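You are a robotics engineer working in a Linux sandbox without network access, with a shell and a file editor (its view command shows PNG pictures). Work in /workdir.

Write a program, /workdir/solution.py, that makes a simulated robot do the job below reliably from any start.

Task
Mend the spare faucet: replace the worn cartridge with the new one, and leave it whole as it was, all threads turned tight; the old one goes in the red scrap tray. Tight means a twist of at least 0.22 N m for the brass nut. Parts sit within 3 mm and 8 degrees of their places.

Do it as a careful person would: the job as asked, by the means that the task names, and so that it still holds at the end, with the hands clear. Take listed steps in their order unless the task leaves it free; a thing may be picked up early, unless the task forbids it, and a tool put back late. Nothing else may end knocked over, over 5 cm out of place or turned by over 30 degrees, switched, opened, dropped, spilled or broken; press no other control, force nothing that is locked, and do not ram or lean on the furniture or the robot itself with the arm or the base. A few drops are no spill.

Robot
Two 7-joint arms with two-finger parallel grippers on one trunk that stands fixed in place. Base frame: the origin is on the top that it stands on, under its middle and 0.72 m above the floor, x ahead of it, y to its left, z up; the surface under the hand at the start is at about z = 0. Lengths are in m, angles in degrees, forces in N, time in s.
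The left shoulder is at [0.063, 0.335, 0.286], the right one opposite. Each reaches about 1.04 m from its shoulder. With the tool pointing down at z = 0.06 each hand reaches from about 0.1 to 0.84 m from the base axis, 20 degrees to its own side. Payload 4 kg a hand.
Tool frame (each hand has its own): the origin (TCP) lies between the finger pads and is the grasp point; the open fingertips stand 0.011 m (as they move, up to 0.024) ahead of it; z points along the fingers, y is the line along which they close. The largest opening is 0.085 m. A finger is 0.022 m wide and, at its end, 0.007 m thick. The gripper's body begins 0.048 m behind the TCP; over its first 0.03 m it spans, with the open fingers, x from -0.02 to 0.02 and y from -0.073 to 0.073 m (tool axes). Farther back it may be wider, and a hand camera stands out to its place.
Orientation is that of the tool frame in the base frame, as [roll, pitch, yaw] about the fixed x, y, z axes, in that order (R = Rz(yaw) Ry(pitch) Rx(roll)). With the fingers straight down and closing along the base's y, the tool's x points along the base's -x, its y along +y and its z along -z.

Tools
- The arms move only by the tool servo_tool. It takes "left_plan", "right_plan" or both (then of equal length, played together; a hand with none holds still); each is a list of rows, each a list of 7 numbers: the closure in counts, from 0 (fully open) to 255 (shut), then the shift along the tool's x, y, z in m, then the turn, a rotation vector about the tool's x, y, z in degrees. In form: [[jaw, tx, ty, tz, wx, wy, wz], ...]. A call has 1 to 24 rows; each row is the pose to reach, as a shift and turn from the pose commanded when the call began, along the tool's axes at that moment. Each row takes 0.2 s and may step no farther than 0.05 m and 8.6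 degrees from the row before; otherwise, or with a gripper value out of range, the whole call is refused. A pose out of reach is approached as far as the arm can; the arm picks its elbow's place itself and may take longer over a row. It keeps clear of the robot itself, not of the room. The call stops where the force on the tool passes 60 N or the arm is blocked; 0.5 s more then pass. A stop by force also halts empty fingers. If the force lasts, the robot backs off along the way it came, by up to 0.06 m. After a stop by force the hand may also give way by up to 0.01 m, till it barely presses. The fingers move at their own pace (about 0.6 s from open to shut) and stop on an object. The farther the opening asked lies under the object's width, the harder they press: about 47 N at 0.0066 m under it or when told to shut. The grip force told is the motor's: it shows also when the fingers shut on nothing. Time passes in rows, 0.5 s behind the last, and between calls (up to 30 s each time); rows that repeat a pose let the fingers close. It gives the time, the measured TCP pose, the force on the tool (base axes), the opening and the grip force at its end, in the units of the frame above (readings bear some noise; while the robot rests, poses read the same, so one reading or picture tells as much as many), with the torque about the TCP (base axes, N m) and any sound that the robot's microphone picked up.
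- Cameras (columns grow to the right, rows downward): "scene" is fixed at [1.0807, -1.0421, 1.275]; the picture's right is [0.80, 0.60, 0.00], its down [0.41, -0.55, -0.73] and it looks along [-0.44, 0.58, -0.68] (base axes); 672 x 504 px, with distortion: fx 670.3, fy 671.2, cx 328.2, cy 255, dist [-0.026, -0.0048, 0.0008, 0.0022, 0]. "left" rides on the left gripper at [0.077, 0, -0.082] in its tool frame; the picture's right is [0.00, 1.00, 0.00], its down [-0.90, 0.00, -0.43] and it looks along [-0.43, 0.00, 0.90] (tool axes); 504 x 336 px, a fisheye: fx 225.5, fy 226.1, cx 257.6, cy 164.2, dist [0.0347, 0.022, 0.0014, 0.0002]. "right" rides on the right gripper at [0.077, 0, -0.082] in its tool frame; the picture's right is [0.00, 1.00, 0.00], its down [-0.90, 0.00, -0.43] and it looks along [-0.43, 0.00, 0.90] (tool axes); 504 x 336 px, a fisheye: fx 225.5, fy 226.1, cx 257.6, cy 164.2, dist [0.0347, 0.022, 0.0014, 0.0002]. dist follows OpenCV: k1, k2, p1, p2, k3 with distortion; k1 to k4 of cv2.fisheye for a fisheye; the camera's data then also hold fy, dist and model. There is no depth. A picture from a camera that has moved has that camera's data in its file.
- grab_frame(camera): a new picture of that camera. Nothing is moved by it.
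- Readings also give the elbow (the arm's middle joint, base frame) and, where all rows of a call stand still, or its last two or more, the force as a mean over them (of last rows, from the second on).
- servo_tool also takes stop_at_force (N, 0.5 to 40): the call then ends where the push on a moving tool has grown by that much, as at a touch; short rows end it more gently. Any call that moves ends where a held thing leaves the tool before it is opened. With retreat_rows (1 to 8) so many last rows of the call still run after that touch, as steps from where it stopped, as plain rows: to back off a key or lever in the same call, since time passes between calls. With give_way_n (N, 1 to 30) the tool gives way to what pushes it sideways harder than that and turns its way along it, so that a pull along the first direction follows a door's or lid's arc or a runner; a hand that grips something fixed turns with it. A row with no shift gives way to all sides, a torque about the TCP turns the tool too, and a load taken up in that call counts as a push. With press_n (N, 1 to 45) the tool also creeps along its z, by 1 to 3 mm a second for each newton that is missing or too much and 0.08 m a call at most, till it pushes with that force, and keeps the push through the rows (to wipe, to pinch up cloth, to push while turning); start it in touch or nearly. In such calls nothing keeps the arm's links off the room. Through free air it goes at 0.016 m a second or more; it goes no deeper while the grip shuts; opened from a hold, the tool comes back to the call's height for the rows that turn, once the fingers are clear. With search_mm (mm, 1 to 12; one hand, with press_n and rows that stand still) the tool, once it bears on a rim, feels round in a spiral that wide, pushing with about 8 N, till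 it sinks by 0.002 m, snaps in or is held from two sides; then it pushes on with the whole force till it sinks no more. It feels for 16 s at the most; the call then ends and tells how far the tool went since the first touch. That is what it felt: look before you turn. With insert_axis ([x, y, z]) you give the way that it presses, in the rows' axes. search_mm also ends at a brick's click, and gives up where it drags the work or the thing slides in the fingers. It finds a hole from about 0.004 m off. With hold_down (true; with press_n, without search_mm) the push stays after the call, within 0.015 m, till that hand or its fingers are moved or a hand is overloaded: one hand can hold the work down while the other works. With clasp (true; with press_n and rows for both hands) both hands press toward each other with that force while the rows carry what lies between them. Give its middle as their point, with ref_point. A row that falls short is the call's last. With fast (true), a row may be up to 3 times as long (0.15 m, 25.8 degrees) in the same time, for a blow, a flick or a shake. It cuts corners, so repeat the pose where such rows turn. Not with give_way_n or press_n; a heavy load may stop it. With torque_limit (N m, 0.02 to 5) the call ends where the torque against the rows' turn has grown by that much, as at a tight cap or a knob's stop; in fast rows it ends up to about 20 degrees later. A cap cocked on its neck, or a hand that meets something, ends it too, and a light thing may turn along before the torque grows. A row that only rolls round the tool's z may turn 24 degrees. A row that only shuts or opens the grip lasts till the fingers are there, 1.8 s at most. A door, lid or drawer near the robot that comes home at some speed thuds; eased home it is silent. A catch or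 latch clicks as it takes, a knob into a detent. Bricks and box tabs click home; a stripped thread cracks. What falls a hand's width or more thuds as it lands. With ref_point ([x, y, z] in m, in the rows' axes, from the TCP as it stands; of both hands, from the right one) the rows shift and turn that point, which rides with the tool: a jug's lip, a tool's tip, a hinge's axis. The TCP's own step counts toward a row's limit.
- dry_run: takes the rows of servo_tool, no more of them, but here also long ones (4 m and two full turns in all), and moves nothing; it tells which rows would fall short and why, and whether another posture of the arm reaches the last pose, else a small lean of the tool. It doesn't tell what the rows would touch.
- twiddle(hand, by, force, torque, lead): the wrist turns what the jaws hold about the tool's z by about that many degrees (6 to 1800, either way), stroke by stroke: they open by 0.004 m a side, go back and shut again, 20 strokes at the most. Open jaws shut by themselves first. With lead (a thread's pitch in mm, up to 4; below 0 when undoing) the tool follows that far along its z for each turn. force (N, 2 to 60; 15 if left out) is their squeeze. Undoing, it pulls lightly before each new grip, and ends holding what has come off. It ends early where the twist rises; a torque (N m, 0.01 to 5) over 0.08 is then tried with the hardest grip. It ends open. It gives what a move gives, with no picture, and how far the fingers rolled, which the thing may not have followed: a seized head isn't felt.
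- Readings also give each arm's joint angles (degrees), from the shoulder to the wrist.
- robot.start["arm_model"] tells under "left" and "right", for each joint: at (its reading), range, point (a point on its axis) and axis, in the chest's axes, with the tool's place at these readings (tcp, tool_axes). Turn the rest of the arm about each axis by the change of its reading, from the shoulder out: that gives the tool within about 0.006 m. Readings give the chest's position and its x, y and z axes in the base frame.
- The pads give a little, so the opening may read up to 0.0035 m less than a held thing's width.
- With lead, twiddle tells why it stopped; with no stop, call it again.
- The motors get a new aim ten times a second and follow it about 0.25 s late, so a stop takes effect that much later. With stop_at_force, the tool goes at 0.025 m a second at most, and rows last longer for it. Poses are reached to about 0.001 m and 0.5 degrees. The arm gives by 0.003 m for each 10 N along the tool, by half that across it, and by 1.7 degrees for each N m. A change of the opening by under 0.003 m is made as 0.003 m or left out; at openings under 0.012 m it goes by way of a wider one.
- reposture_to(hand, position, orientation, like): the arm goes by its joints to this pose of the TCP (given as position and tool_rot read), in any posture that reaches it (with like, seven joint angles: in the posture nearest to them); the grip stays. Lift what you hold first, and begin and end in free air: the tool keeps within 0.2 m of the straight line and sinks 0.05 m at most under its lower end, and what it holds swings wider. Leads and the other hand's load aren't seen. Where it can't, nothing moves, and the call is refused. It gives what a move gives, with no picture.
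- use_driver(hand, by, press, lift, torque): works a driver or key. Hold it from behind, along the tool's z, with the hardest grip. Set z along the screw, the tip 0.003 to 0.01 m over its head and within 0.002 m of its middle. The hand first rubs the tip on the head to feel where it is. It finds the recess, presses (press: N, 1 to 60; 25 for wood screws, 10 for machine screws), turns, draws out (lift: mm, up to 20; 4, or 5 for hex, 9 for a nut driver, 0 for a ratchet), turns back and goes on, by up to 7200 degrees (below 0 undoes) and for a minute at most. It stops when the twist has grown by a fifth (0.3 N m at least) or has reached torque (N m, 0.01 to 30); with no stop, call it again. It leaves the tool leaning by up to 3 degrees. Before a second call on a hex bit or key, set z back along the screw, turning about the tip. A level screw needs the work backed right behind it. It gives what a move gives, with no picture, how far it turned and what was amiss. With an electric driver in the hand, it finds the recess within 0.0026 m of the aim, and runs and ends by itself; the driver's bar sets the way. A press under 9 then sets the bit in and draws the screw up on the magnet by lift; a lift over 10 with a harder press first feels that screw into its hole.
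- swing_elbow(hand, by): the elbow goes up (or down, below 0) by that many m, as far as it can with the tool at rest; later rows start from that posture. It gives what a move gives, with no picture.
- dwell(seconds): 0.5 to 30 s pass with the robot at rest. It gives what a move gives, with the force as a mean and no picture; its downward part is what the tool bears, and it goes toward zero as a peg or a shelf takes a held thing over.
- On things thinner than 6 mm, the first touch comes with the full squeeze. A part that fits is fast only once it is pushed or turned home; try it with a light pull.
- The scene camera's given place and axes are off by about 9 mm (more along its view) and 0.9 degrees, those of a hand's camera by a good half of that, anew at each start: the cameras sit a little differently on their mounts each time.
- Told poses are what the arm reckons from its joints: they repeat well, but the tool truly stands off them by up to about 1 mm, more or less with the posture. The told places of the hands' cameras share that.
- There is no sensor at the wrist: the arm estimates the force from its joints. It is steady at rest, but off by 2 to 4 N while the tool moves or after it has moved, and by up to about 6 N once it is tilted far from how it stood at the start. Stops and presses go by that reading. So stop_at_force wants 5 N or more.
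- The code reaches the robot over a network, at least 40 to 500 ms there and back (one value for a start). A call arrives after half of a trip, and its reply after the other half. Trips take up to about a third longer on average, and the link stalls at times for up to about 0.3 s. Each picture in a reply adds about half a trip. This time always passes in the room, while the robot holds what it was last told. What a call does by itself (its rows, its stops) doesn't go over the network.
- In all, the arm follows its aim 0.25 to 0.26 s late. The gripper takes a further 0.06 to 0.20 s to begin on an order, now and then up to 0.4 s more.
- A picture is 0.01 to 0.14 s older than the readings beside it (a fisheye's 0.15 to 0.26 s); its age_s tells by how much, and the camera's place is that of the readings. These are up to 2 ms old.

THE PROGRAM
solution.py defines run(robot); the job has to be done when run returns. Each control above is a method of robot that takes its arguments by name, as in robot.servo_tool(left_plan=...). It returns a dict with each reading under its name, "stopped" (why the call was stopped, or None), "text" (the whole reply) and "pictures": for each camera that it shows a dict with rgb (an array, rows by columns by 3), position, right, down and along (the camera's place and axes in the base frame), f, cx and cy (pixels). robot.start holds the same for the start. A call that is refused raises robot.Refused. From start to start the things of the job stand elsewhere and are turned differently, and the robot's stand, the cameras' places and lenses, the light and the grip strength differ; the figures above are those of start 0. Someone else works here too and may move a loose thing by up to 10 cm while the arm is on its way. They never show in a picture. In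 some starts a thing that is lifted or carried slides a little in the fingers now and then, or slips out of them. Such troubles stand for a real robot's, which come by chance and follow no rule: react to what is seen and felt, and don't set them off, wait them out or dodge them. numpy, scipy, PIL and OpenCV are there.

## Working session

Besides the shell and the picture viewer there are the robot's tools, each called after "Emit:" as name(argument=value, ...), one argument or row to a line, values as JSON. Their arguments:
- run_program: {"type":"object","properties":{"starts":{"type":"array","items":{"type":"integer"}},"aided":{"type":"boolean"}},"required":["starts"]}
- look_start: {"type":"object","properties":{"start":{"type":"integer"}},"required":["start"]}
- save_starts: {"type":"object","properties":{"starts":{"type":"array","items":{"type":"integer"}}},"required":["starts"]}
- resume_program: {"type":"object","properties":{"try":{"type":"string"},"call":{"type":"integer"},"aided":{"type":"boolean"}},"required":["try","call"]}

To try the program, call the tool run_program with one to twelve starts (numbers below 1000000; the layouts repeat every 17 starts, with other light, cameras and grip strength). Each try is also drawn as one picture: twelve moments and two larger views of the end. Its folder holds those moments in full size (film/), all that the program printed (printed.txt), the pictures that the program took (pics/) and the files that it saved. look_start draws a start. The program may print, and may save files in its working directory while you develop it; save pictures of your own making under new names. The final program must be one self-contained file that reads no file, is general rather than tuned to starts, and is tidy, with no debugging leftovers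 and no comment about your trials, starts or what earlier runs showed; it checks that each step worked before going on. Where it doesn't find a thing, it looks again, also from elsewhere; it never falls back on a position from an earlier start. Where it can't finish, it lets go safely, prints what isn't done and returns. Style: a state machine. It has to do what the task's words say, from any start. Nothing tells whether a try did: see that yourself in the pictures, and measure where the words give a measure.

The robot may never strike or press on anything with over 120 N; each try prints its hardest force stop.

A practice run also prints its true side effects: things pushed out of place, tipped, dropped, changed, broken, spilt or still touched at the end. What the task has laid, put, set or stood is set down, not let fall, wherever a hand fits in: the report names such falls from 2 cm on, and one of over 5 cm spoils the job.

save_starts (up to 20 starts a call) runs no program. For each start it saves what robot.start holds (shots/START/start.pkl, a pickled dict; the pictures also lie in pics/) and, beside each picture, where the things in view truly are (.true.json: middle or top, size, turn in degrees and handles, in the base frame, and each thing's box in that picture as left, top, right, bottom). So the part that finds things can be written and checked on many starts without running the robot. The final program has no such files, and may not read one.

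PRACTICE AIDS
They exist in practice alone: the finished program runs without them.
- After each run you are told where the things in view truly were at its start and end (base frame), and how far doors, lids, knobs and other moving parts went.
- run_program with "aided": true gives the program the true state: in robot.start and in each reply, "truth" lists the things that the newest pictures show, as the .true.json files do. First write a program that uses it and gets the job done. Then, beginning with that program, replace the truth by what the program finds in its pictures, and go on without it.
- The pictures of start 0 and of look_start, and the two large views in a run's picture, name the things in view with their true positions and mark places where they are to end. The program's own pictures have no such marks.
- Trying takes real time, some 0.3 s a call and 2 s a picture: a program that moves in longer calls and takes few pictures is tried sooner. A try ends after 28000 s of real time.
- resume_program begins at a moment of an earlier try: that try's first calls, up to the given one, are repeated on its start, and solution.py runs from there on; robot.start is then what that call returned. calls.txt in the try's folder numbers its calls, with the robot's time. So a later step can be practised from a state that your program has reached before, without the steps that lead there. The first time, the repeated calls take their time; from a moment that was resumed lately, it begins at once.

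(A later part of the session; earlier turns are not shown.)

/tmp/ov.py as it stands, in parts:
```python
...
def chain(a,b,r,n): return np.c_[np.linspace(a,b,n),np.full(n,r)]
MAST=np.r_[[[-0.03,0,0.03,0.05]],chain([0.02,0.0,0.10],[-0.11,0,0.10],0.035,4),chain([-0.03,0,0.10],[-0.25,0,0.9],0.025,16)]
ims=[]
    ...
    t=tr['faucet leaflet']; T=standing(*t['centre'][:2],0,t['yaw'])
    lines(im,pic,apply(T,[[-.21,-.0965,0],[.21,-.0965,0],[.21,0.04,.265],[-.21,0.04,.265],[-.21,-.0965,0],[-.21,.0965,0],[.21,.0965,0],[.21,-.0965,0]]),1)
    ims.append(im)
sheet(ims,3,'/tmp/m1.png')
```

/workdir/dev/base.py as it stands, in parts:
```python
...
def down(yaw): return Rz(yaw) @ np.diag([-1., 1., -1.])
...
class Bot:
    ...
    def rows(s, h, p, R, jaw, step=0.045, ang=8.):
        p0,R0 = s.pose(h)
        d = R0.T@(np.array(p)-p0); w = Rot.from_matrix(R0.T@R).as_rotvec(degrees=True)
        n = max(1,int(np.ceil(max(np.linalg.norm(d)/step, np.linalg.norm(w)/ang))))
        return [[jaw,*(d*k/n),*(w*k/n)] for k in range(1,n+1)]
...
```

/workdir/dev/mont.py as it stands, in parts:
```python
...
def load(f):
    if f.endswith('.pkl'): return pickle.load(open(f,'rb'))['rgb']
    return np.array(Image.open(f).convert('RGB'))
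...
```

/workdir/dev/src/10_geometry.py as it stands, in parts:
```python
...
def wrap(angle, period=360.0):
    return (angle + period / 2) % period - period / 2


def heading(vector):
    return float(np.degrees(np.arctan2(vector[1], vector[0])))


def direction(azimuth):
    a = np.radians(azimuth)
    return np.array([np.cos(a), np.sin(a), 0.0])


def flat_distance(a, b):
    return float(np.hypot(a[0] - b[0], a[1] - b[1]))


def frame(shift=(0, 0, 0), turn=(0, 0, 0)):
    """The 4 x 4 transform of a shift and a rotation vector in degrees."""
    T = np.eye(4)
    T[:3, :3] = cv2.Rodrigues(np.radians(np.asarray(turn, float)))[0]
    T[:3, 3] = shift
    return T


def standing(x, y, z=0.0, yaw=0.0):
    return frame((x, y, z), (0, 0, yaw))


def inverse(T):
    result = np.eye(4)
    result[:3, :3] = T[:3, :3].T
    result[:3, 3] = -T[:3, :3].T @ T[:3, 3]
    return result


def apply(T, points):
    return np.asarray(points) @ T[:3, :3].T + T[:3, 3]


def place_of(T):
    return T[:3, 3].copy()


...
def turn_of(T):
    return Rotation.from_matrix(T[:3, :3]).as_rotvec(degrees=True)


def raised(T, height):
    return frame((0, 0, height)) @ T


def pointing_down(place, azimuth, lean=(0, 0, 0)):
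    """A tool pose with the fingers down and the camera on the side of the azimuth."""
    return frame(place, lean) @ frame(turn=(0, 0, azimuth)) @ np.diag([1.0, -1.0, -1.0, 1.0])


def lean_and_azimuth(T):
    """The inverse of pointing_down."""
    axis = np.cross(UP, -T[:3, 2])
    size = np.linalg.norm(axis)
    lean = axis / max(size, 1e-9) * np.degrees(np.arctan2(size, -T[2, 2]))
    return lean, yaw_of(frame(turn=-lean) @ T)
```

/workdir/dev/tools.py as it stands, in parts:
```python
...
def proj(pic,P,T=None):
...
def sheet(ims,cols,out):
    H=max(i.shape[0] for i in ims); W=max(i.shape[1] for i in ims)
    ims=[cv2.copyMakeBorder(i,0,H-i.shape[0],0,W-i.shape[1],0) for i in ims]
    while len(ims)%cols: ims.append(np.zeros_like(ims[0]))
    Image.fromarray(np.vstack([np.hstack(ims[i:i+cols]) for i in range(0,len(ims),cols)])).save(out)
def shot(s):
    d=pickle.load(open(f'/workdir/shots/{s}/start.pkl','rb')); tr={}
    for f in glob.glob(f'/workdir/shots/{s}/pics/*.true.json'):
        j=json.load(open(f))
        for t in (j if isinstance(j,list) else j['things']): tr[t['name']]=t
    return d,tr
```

View /tmp/m1.png

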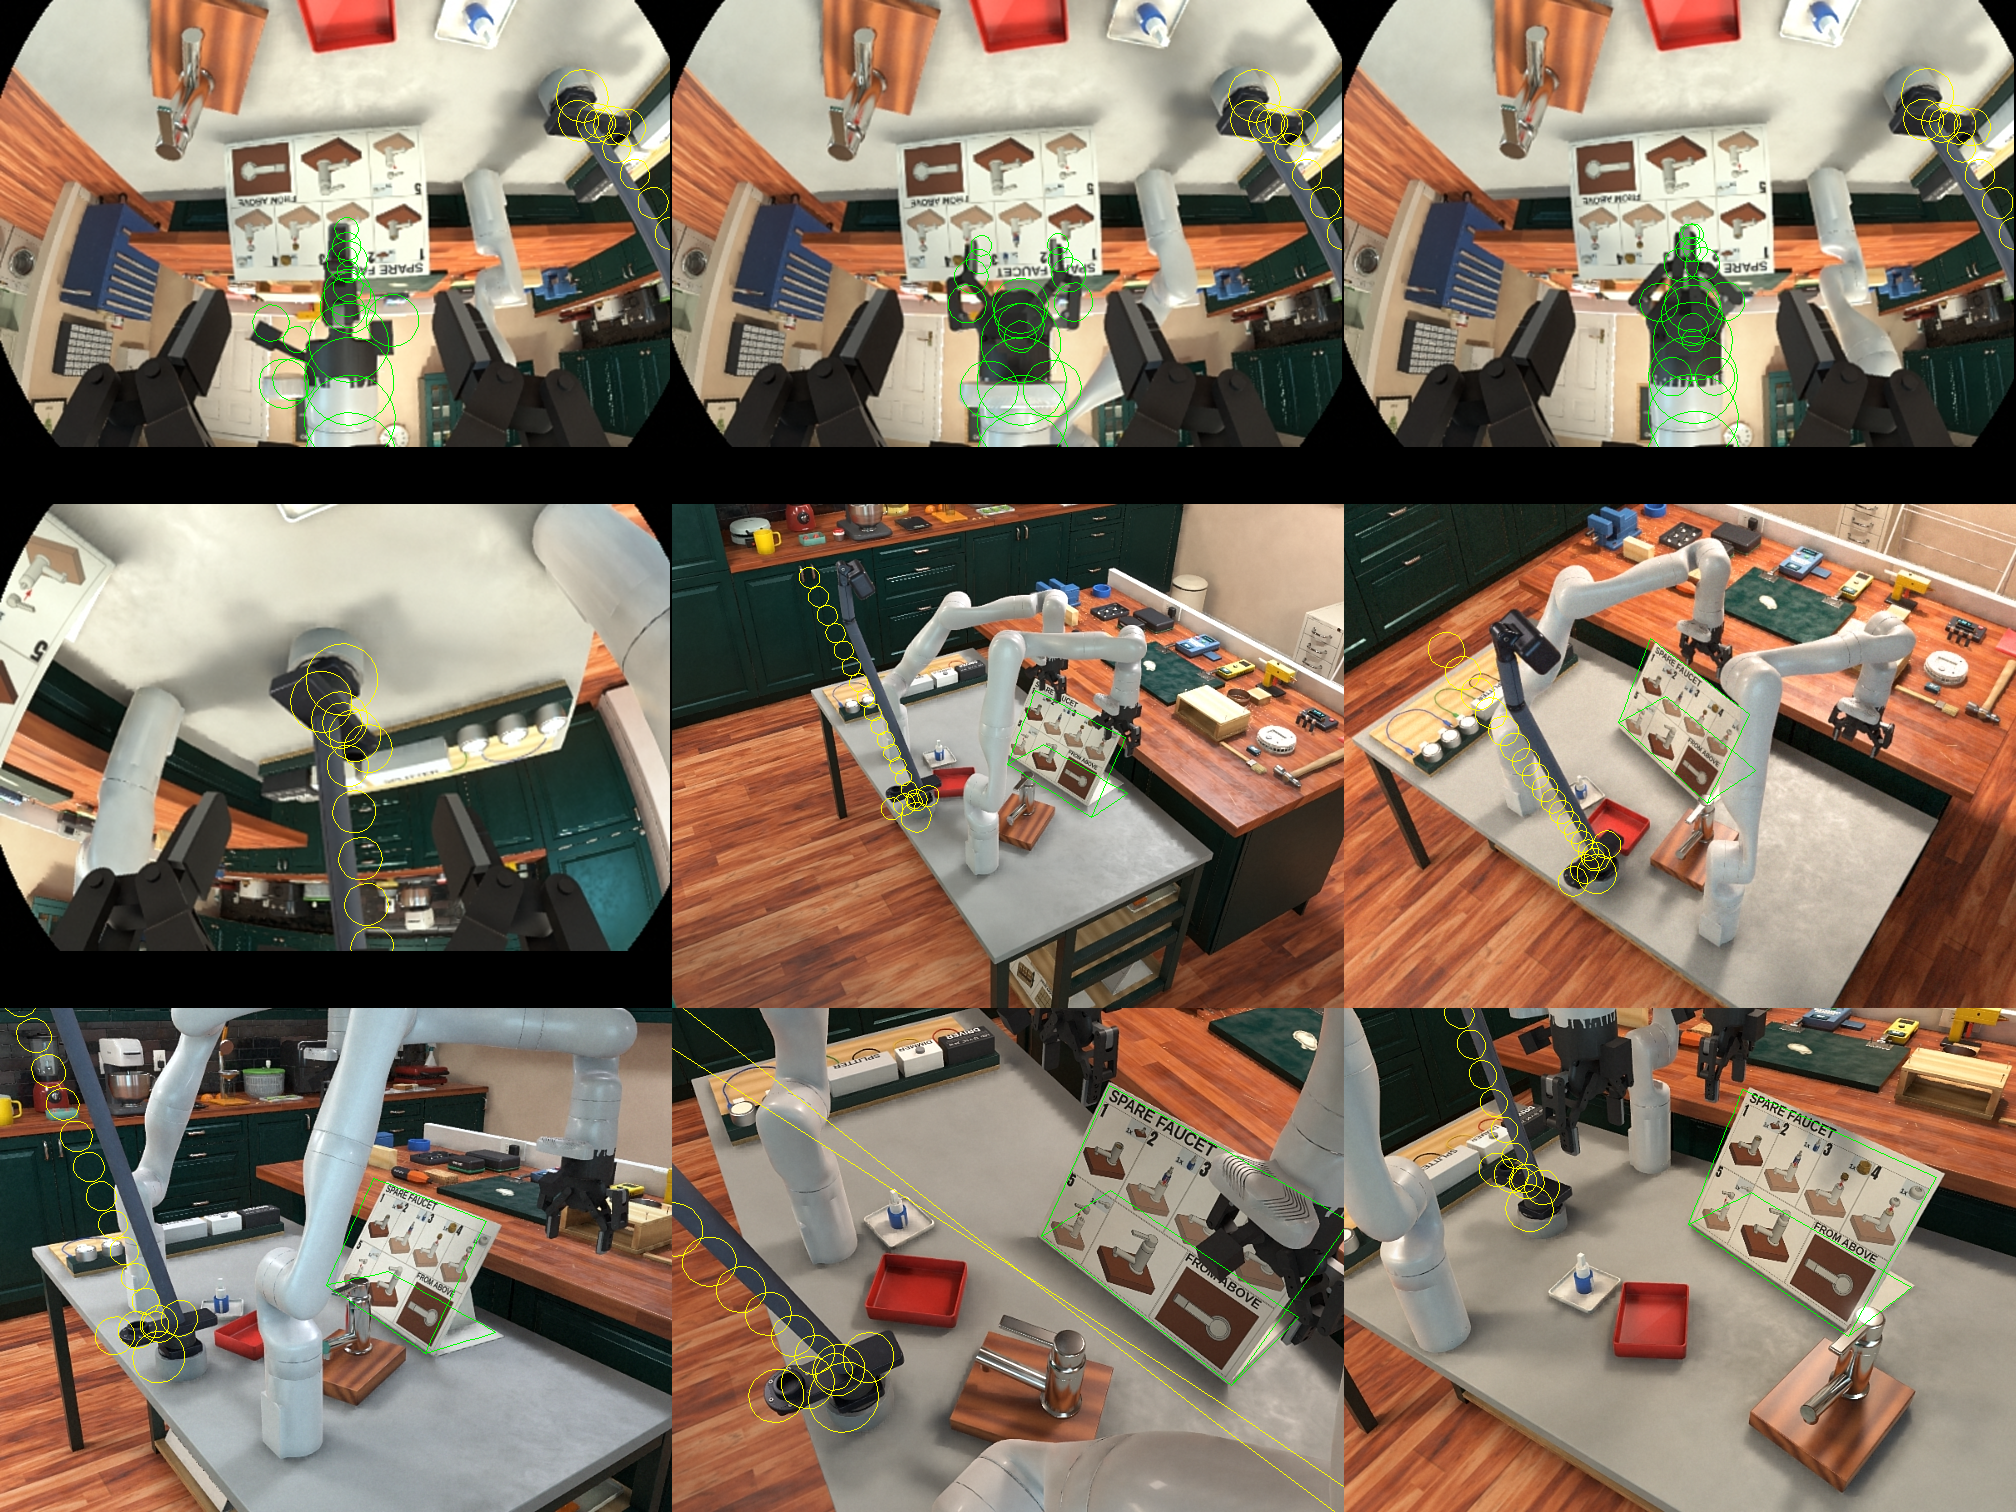

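```bash
cd /workdir; python3 - <<'E'
s=open('/tmp/ov.py').read()
s=s.replace("MAST=np.r_[[[-0.03,0,0.03,0.05]],chain([0.02,0.0,0.10],[-0.11,0,0.10],0.035,4),chain([-0.03,0,0.10],[-0.25,0,0.9],0.025,16)]","MAST=np.r_[[[-0.005,0,0.03,0.05]],chain([0.04,0.0,0.10],[-0.08,0,0.10],0.038,4),chain([0,0,0.10],[-0.13,0,0.7],0.025,14),chain([-0.13,0,0.7],[-0.12,0,0.9],0.04,4)]").replace("0.04,.265","0.058,.265")
s=s.replace("sheet(ims","""ims=ims[2:]
for f,s in (('002_start0/leaf0.0',0),('021_start3/h1',3)):
    pic=pickle.load(open(f'/workdir/runs/{f}.pkl','rb')); d,tr=shot(s); t=tr['faucet leaflet']; T=standing(*t['centre'][:2],0,t['yaw'])
    u,v=np.meshgrid(np.arange(-224,224)/1000,np.arange(326,-10,-1)/1000)
    uv=proj(pic,apply(T,np.stack([u,-0.0965+v*0.5,v*0.866],-1))).astype(np.float32)
    im=cv2.resize(cv2.remap(pic['rgb'],uv[...,0],uv[...,1],cv2.INTER_LINEAR),None,fx=1.5,fy=1.5)
    for a in range(-200,201,50):
        for b in range(0,301,50): cv2.circle(im,(int((a+224)*1.5),int((326-b)*1.5)),2,(0,255,0),-1)
    ims.append(im)
sheet(ims""")
open('/tmp/ov.py','w').write(s)
E
python3 /tmp/ov.py
```

```text
(no output)
```

View /tmp/m1.png

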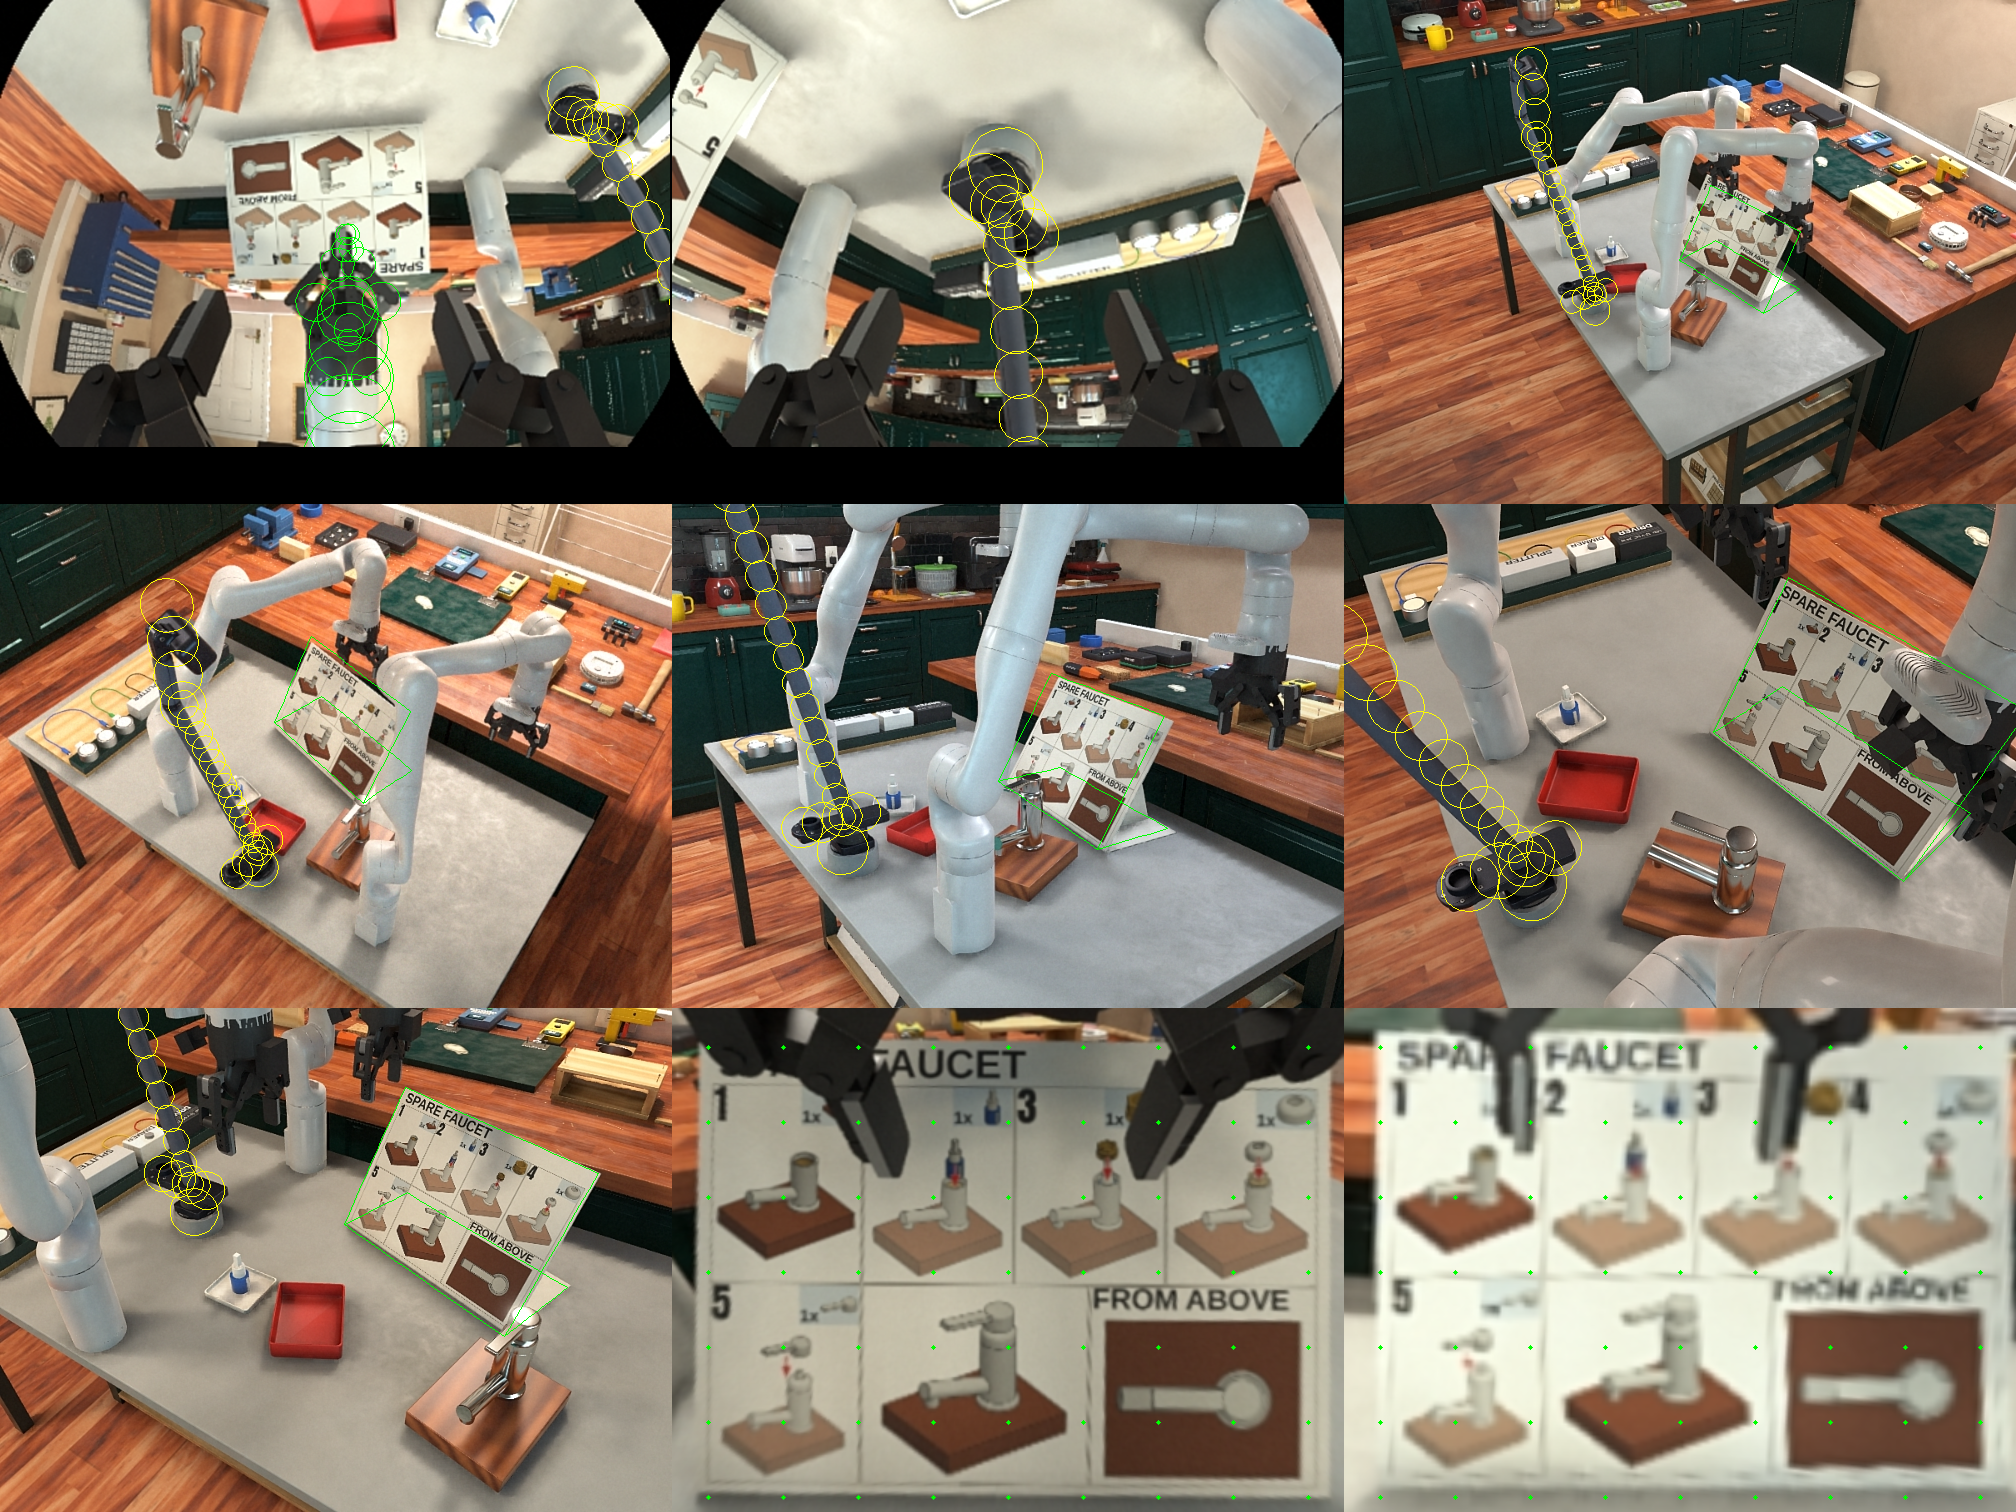

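```bash
cd /workdir; cat > dev/src/00_head.py <<'E'
"""Replace the cartridge of the spare faucet.

One arm works from above while the other holds the faucet's board down.
The program is a state machine; see Job.
"""
from dataclasses import dataclass
from itertools import product

import cv2
import numpy as np
from scipy.spatial import ConvexHull
from scipy.spatial.transform import Rotation


class Trouble(Exception):
    """A step did not work out."""
E
cat > dev/src/50_arm.py <<'E'


# ---------------------------------------------------------------- the arms

UPPER_ARM, FOREARM, HAND = 0.4208, 0.3143, 0.3095
JOINT_SIGNS = {"left": np.array([-1, 1, 1, 1, 1, 1, 1]), "right": np.array([1, 1, -1, 1, -1, 1, -1])}
JOINT_MARGIN = np.array([6, 6, 6, 2.5, 6, 3, 8])
STRAIGHTEST_ELBOW = 12.0
FLANGE = np.diag([-1.0, -1.0, 1.0])
WIDEST = 0.085
MOST_ROWS = 24


def about_z(angle):
    c, s = np.cos(np.radians(angle)), np.sin(np.radians(angle))
    return np.array([[c, -s, 0], [s, c, 0], [0, 0, 1]])


def about_y(angle):
    c, s = np.cos(np.radians(angle)), np.sin(np.radians(angle))
    return np.array([[c, 0, s], [0, 1, 0], [-s, 0, c]])


def beads(start, end, radius, count):
    """Spheres (x, y, z, radius) along a line."""
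    return np.c_[np.linspace(start, end, count), np.full(count, radius)]


def moved_spheres(T, spheres):
    return np.c_[apply(T, spheres[:, :3]), spheres[:, 3]]


def fingertip_reach(opening):
    return 0.0225 - 0.0115 * (opening / WIDEST) ** 3


def hand_spheres(opening):
    """Spheres that cover the hand and its camera, in the tool frame."""
    half, tip = opening / 2, fingertip_reach(opening)
    spheres = [(0, 0, -0.07, 0.03), (0, 0, -0.11, 0.042), (-0.047, 0, -0.088, 0.028),
               (0.084, 0, -0.09, 0.02), (0.055, 0, -0.107, 0.014)]
    spheres += [(0, 0, z, 0.046) for z in (-0.15, -0.19, -0.23, -0.27)]
    for side in (1, -1):
        spheres += [(0, side * (half + 0.002), tip - 0.011, 0.012), (0, side * (half + 0.004), tip - 0.03, 0.014),
                    (0, side * (half + 0.012), tip - 0.048, 0.019), (0, side * (0.036 + half / 2), -0.068, 0.021),
                    (0.062, side * 0.026, -0.152, 0.024)]
    return np.array(spheres)


class Link:
    """Calls the robot and keeps its latest readings."""

    def __init__(self, robot):
        self.robot = robot
        self.reading = dict(robot.start)

    def call(self, tool, **arguments):
        try:
            reply = getattr(self.robot, tool)(**arguments)
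        except self.robot.Refused as refusal:
            raise Trouble(f"{tool} was refused: {refusal}") from None
        self.reading.update(reply)
        return reply


class Arm:
    """Readings, kinematics and calls of one arm."""

    def __init__(self, link, side):
        self.link, self.side = link, side
        model = link.reading["arm_model"][side]
        self.shoulder = np.array([*model["point"][0][:2], model["point"][1][2]]) + link.reading["chest position"]
        self.outward = np.sign(self.shoulder[1])
        self.lowest = np.array(model["range"])[:, 0] + JOINT_MARGIN
        self.highest = np.array(model["range"])[:, 1] - JOINT_MARGIN
        self.lowest[3] = STRAIGHTEST_ELBOW
        self.opening = WIDEST
        self.load = np.empty((0, 4))
        self.mount = np.eye(4)

    def read(self, name):
        return self.link.reading[f"{self.side}_{name}"]

    @property
    def pose(self):
        T = frame(self.read("position"))
        T[:3, :3] = Rotation.from_euler("xyz", self.read("tool_rot"), degrees=True).as_matrix()
        return T

    @property
    def height(self):
        return self.read("position")[2]

    @property
    def width(self):
        return self.read("grip_width")

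    @property
    def joints(self):
        return np.array(self.read("joint angles")) * JOINT_SIGNS[self.side]

    def forward(self, joints):
        """The tool pose, and a point and the axis of each joint."""
        R, point, points, axes = np.eye(3), self.shoulder, [], []
        for i, angle in enumerate(joints):
            points.append(point)
            axes.append(R[:, 1 if i % 2 else 2])
            R = R @ (about_y(angle) if i % 2 else about_z(angle))
            point = point + R[:, 2] * (0, 0, UPPER_ARM, 0, FOREARM, 0, HAND)[i]
        tool = np.eye(4)
        tool[:3, :3], tool[:3, 3] = R @ FLANGE, point
        return tool, np.array(points), np.array(axes)

    def allows(self, joints):
        return bool(np.all(joints >= self.lowest) and np.all(joints <= self.highest))

    def posture(self, tool):
        """Joint angles that reach a pose with the elbow at its highest, or None."""
        reach = tool[:3, 3] - HAND * tool[:3, 2] - self.shoulder
        length = np.linalg.norm(reach)
        cosine = (length ** 2 - UPPER_ARM ** 2 - FOREARM ** 2) / (2 * UPPER_ARM * FOREARM)
        if abs(cosine) > 1:
            return None
        bend = np.arccos(cosine)
        pitch = np.arccos(reach[2] / length) - np.arctan2(FOREARM * np.sin(bend), UPPER_ARM + FOREARM * cosine)
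        M = (about_z(heading(reach)) @ about_y(np.degrees(pitch + bend))).T @ tool[:3, :3] @ FLANGE
        joints = np.degrees([np.radians(heading(reach)), pitch, 0, bend, np.arctan2(M[1, 2], M[0, 2]),
                             np.arccos(np.clip(M[2, 2], -1, 1)), np.arctan2(M[2, 1], -M[2, 0])])
        return joints if self.allows(joints) else None

    def trace(self, joints, poses):
        """The joint angles by which the servo follows the poses, or None if it meets a limit."""
        lowest, highest = np.minimum(self.lowest, joints - 1.5), np.maximum(self.highest, joints + 1.5)
        path = []
        for pose in poses:
            for _ in range(2):
                tool, points, axes = self.forward(joints)
                jacobian = np.r_[np.cross(axes, tool[:3, 3] - points).T, axes.T]
                error = np.r_[pose[:3, 3] - tool[:3, 3], cv2.Rodrigues(pose[:3, :3] @ tool[:3, :3].T)[0].ravel()]
                step = jacobian.T @ np.linalg.solve(jacobian @ jacobian.T + 1e-6 * np.eye(6), error)
                joints = joints + np.degrees(step)
            if np.any(joints < lowest) or np.any(joints > highest) or np.linalg.norm(error[:3]) > 0.01:
                return None
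            path.append(joints)
        return path

    def spheres(self, joints, opening=None, load=None):
        """Spheres that cover the arm beyond its shoulder, the hand and the load."""
        tool, points, _ = self.forward(joints)
        elbow, wrist = points[3], points[5]
        hand = np.r_[hand_spheres(self.width if opening is None else opening), self.load if load is None else load]
        return np.r_[beads(self.shoulder, elbow, 0.058, 8)[2:], [[*elbow, 0.07]], beads(elbow, wrist, 0.05, 7)[1:],
                     [[*wrist, 0.06]], moved_spheres(tool, hand)]

    def present_joints(self):
        """The joint readings, fitted so that the kinematic model gives the measured pose."""
        return (self.trace(self.joints, [self.pose]) or [self.joints])[0]

    def servo(self, rows, **options):
        """Play rows of (opening, pose in the frame of the tool as it stands)."""
        self.opening = rows[-1][0]
        plan = [[round(255 * (1 - opening / WIDEST)), *map(float, T[:3, 3]), *map(float, turn_of(T))]
                for opening, T in rows]
        return self.link.call("servo_tool", **{f"{self.side}_plan": plan}, **options)

    def follow(self, poses):
        """Go through poses in free air."""
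        origin = self.pose
        for first in range(0, len(poses), MOST_ROWS):
            part = poses[first:first + MOST_ROWS]
            stopped = self.servo([(self.opening, inverse(origin) @ T) for T in part])["stopped"]
            if stopped:
                raise Trouble(f"the {self.side} arm was stopped: {stopped}")
            origin = part[-1]

    def settle(self, pose):
        """Take out what is left between the tool and a pose that it has nearly reached."""
        for _ in range(3):
            miss = inverse(self.pose) @ pose
            if np.linalg.norm(miss[:3, 3]) < 0.0004 and np.linalg.norm(turn_of(miss)) < 0.3:
                return
            self.follow(line(self.pose, pose, 0.004, 2.0))

    def set_jaws(self, opening):
        self.servo([(opening, np.eye(4))] * 2)

    def lift(self, height, step=0.003, **options):
        """Move straight up (down below 0) from the pose last commanded."""
        count = int(np.clip(np.ceil(abs(height) / step), 1, MOST_ROWS))
        way = self.pose[2, :3] * height
        return self.servo([(self.opening, frame(way * (i + 1) / count)) for i in range(count)], **options)

    def roll(self, angle, step=12.0, advance=0.0, **options):
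        """Turn about the fingers' axis; a positive angle screws in."""
        count = int(np.ceil(abs(angle) / step))
        shares = np.arange(1, count + 1) / count
        return self.servo([(self.opening, frame((0, 0, advance * s), (0, 0, angle * s))) for s in shares], **options)


def line(start, end, step=0.03, turn_step=8.0, long_way=False):
    """Poses from one to another on a straight line, beginning and ending softly."""
    (lean0, azimuth0), (lean1, azimuth1) = lean_and_azimuth(start), lean_and_azimuth(end)
    turn = wrap(azimuth1 - azimuth0)
    if long_way:
        turn -= 360 * np.sign(turn)
    shift = end[:3, 3] - start[:3, 3]
    count = max(np.linalg.norm(shift) / step, (abs(turn) + np.linalg.norm(lean1 - lean0)) / turn_step)
    speeds = np.convolve(np.ones(max(1, int(np.ceil(count)))), (0.35, 0.35, 0.2, 0.1))
    return [pointing_down(start[:3, 3] + s * shift, azimuth0 + s * turn, lean0 + s * (lean1 - lean0))
            for s in np.cumsum(speeds) / speeds.sum()]
E
cat > dev/src/60_room.py <<'E'


# ---------------------------------------------------------------- routes

CLEARANCE = 0.02
LEAST_CLEARANCE = 0.004
TRAVEL_HEIGHTS = (0.15, 0.22, 0.27, 0.32, 0.38, 0.45)


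class Room:
    """What stands in the way of the arms, and routes around it."""

    def __init__(self, arms):
        self.arms = arms
        self.things = {}
        self.fixed = [block((0, 0, -0.5), (4, 4, 1)),
                      rod((0, 0, 0), (0, 0, 0.05), 0.05), block((-0.01, 0, 0.1), (0.15, 0.08, 0.04)),
                      rod((0, 0, 0.1), (-0.13, 0, 0.7), 0.025), rod((-0.13, 0, 0.7), (-0.11, 0, 0.88), 0.05)]
        self.fixed += [rod((*arm.shoulder[:2], 0), arm.shoulder, 0.058) for arm in arms]

    def blocks(self, ignore=()):
        placed = [(pose @ T, half, radius) for name, pose in self.things.items() if name not in ignore
                  for T, half, radius in BULK[name]]
        return self.fixed + placed

    def other_spheres(self, arm):
        other, = [each for each in self.arms if each is not arm]
        return other.spheres(other.present_joints())

    def gaps(self, spheres, others, ignore=()):
        """For sets of spheres (sets, spheres, 4), the gap of each set to each obstacle."""
        centres, radii = spheres[..., :3], spheres[..., 3]
        columns = []
        for T, half, radius in self.blocks(ignore):
            beyond = np.abs((centres - T[:3, 3]) @ T[:3, :3]) - half
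            distance = np.linalg.norm(np.maximum(beyond, 0), axis=-1) + np.minimum(beyond.max(axis=-1), 0)
            columns.append((distance - radius - radii).min(axis=1))
        apart = np.linalg.norm(centres[:, :, None] - others[:, :3], axis=-1) - radii[..., None] - others[:, 3]
        return np.c_[np.transpose(columns), apart.min(axis=(1, 2))]

    def gap_at(self, arm, pose, ignore=(), opening=None, load=None, others=None):
        """The smallest gap that the arm would have above the table at a pose; -1 where it is out of reach."""
        joints = arm.posture(pose)
        if joints is None:
            return -1.0
        others = self.other_spheres(arm) if others is None else others
        return self.gaps(arm.spheres(joints, opening, load)[None], others, ignore)[0, 1:].min()

    def is_free(self, arm, poses, others, ignore=()):
        """Whether the arm can follow the poses and keeps its distance, or at least that of the two ends."""
        joints = arm.present_joints()
        path = arm.trace(joints, poses)
        if path is None:
            return False
        gaps = self.gaps(np.array([arm.spheres(each) for each in [joints] + path]), others, ignore)
        needed = np.minimum(CLEARANCE, np.minimum(gaps[0], np.maximum(gaps[-1], LEAST_CLEARANCE))) - 0.003
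        return bool(np.all(gaps >= needed))

    def route(self, arm, goal, ignore=(), leaving=(), arriving=()):
        """Poses that take the tool up, over and down to a goal, or None."""
        others = self.other_spheres(arm)
        start = arm.pose
        first, last = [start, *leaving][-1], [*arriving, goal][0]
        for vias in self.detours(arm, first, last):
            stops = [start, *leaving, *vias, *arriving, goal]
            stops = [T for i, T in enumerate(stops) if i in (0, len(stops) - 1) or not np.allclose(T, stops[i + 1])]
            turns = [abs(wrap(lean_and_azimuth(b)[1] - lean_and_azimuth(a)[1])) for a, b in zip(stops, stops[1:])]
            for long_leg in (None, int(np.argmax(turns))):
                poses = [T for leg, (a, b) in enumerate(zip(stops, stops[1:]))
                         for T in line(a, b, long_way=leg == long_leg)]
                if self.is_free(arm, poses, others, ignore):
                    return poses
        return None

    @staticmethod
    def detours(arm, start, goal):
        """Lists of poses to pass on the way, from the most direct on."""
        span = flat_distance(start[:3, 3], goal[:3, 3])
        if span < 0.06:
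            yield []
        top = max(start[2, 3], goal[2, 3])
        heights = [top] + [z for z in TRAVEL_HEIGHTS if z > top + 0.02]
        bows = (0.0, 0.1, -0.1, 0.2, -0.2) if span > 0.1 else (0.0,)
        for z, bow in sorted(product(heights, bows), key=lambda way: way[0] + abs(way[1])):
            ends = [within_reach(arm, raised(T, z - T[2, 3])) if z > T[2, 3] else T for T in (start, goal)]
            if not bow:
                yield ends
                continue
            middle = (place_of(ends[0]) + place_of(ends[1])) / 2
            middle += bow * direction(heading(goal[:3, 3] - start[:3, 3]) + 90)
            for like in ends:
                side_step = frame(middle - place_of(like)) @ like
                yield [ends[0], within_reach(arm, side_step), ends[1]]


def within_reach(arm, pose, nearest=0.275, farthest=0.722):
    """The pose, shifted toward the shoulder or away from it as far as the arm's reach requires."""
    reach = pose[:3, 3] - HAND * pose[:3, 2] - arm.shoulder
    length = np.clip(np.linalg.norm(reach), nearest, farthest)
    flat = np.sqrt(max(length ** 2 - reach[2] ** 2, 0.0))
    return frame(direction(heading(reach)) * (flat - np.hypot(*reach[:2]))) @ pose
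E
cat > dev/src/20_things.py <<'E'


# ---------------------------------------------------------------- the things
# Each has its origin under its middle (faucet and handle: under the column's axis).
# Spout, lever and the leaflet's face point along -y; the cartridge's key points along +x.

BOARD_TOP = 0.034
LEAFLET_SHEET = frame((0, -0.0965, 0), (60, 0, 0))


def block(centre, size, placed=np.eye(4)):
    """An obstacle: a box as (pose, half sizes, rounding)."""
    return placed @ frame(centre), np.array(size) / 2, 0.0


def rod(start, end, radius):
    """An obstacle: a rod with round ends, in the same form as a block."""
    axis = np.subtract(end, start, dtype=float)
    T = frame(np.add(start, end) / 2)
    T[:3, :3] = Rotation.align_vectors([axis], [UP])[0].as_matrix()
    return T, np.array([0, 0, np.linalg.norm(axis) / 2]), radius


BULK = {
    "faucet": [block((0, -0.04, BOARD_TOP / 2), (0.16, 0.2, BOARD_TOP)), rod((0, 0, 0.02), (0, 0, 0.146), 0.026),
               rod((0, 0, 0.075), (0, -0.115, 0.1), 0.015)],
    "handle": [block((0, 0, 0.017), (0.04, 0.04, 0.034)), block((0, -0.05, 0.027), (0.02, 0.085, 0.016))],
    "dome": [block((0, 0, 0.011), (0.046, 0.046, 0.022))],
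    "nut": [block((0, 0, 0.011), (0.038, 0.038, 0.022))],
    "new cartridge": [rod((0, 0, 0.018), (0, 0, 0.064), 0.018)],
    "worn cartridge": [rod((0, 0, 0.018), (0, 0, 0.064), 0.018)],
    "white tray": [block((0, 0, 0.006), (0.1, 0.1, 0.012))],
    "red tray": [block((0, 0, 0.0175), (0.15, 0.12, 0.035))],
    "leaflet": [block((0, 0.153, -0.004), (0.43, 0.31, 0.016), LEAFLET_SHEET), block((0, 0.04, 0.06), (0.42, 0.12, 0.12))],
}
E
```

```text
(no output)
```

```bash
cd /workdir; cat > dev/build.sh <<'E'
#!/bin/bash
# usage: dev/build.sh [extra files]   -> solution.py
cd /workdir; cat dev/src/*.py "$@" > solution.py; python3 -m py_compile solution.py
E
chmod +x dev/build.sh
cat > dev/exp_collect.py <<'E'

import pickle
NAMES={'faucet leaflet':'leaflet','red scrap tray':'red tray','white spares tray':'white tray','new cartridge':'new cartridge'}
class Rec(Link):
    def __init__(s,robot):
        super().__init__(robot); s.truth={}; s.recs=[]; s.note(robot.start)
        for c in robot.start['pictures']: s.keep(c,'start')
    def note(s,rep):
        for t in rep.get('truth') or []: s.truth[t['name']]=t
    def call(s,tool,**a):
        rep=super().call(tool,**a); s.note(rep); return rep
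    def keep(s,c,tag):
        s.recs.append(dict(tag=tag,camera=c,picture=s.reading['pictures'][c],reading={k:v for k,v in s.reading.items() if k not in('pictures','truth')},truth=dict(s.truth)))
    def snap(s,c,tag):
        s.call('grab_frame',camera=c); s.keep(c,tag)
def run(robot):
    link=Rec(robot); arms=[Arm(link,s) for s in ('left','right')]; room=Room(arms)
    try:
        for arm in arms:
            arm.follow(line(arm.pose,within_reach(arm,raised(arm.pose,0.44-arm.height),farthest=0.7)))
        for arm in arms:
            T=pointing_down((0.37,arm.shoulder[1],0.44),90*arm.outward)
            t0=link.reading['time_s']
            link.call('reposture_to',hand=arm.side,position=T[:3,3].tolist(),orientation=Rotation.from_matrix(T[:3,:3]).as_euler('xyz',degrees=True).tolist(),like=(arm.posture(T)*JOINT_SIGNS[arm.side]).tolist())
            print(arm.side,'repo %.1f s'%(link.reading['time_s']-t0),arm.joints,link.reading['stopped'])
        for arm in arms:
            for az in (90,0,-90):
                T=pointing_down((0.37,arm.shoulder[1],0.44),az*arm.outward)
                if az!=90: arm.follow(line(arm.pose,T))
                link.snap(arm.side,'survey')
        link.snap('scene','survey')
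        tr=link.truth
        for k,n in NAMES.items():
            t=tr[k]; room.things[n]=standing(*t['centre'][:2],t['foot_top_z'][0],t['yaw'])
        t=tr['spare faucet body']; F=standing(*t['centre'][:2],0,t['yaw'])@frame((0,0.04,0)); room.things['faucet']=F; room.things['handle']=raised(F,0.156)
        C=room.things['new cartridge']
        w=min(arms,key=lambda a:max(flat_distance(a.shoulder,F[:3,3]),flat_distance(a.shoulder,C[:3,3]))); o=[a for a in arms if a is not w][0]
        o.follow(room.route(o,pointing_down(o.shoulder+0.3*direction(35*o.outward)+(0,0,0.17),35*o.outward)))
        for tag,P,z,rels in (('faucet',F,0.25,(-135,-45,45,135)),('cart',C,0.15,(120,0,-120)),('tray',room.things['red tray'],0.16,(0,))):
            for rel in rels:
                T=within_reach(w,pointing_down(P[:3,3]*(1,1,0)+(0,0,z),heading(P[:3,3]-w.shoulder)+rel))
                g=room.gap_at(w,T); r=room.route(w,T) if g>0.01 else None
                if r is None: print(tag,rel,'no route, gap %.3f'%g); continue
                pred=w.trace(w.present_joints(),r)[-1]
                w.follow(r); m=inverse(w.pose)@T
                print(tag,rel,'gap %.3f n %d'%(g,len(r)),'miss',(m[:3,3]*1000).round(1),turn_of(m).round(1),'q',w.joints.round(0),'pred',pred.round(0))
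                link.snap(w.side,tag)
                if rel==45:
                    for _ in range(3):
                        w.follow(line(w.pose,T,0.004,2)); m=inverse(w.pose)@T; print('   settle',(m[:3,3]*1000).round(1),turn_of(m).round(1))
        w.follow(line(w.pose,within_reach(w,raised(w.pose,0.1))))
    finally:
        pickle.dump(link.recs,open('recs.pkl','wb'))
E
dev/build.sh dev/exp_collect.py
```

```text
(no output)
```

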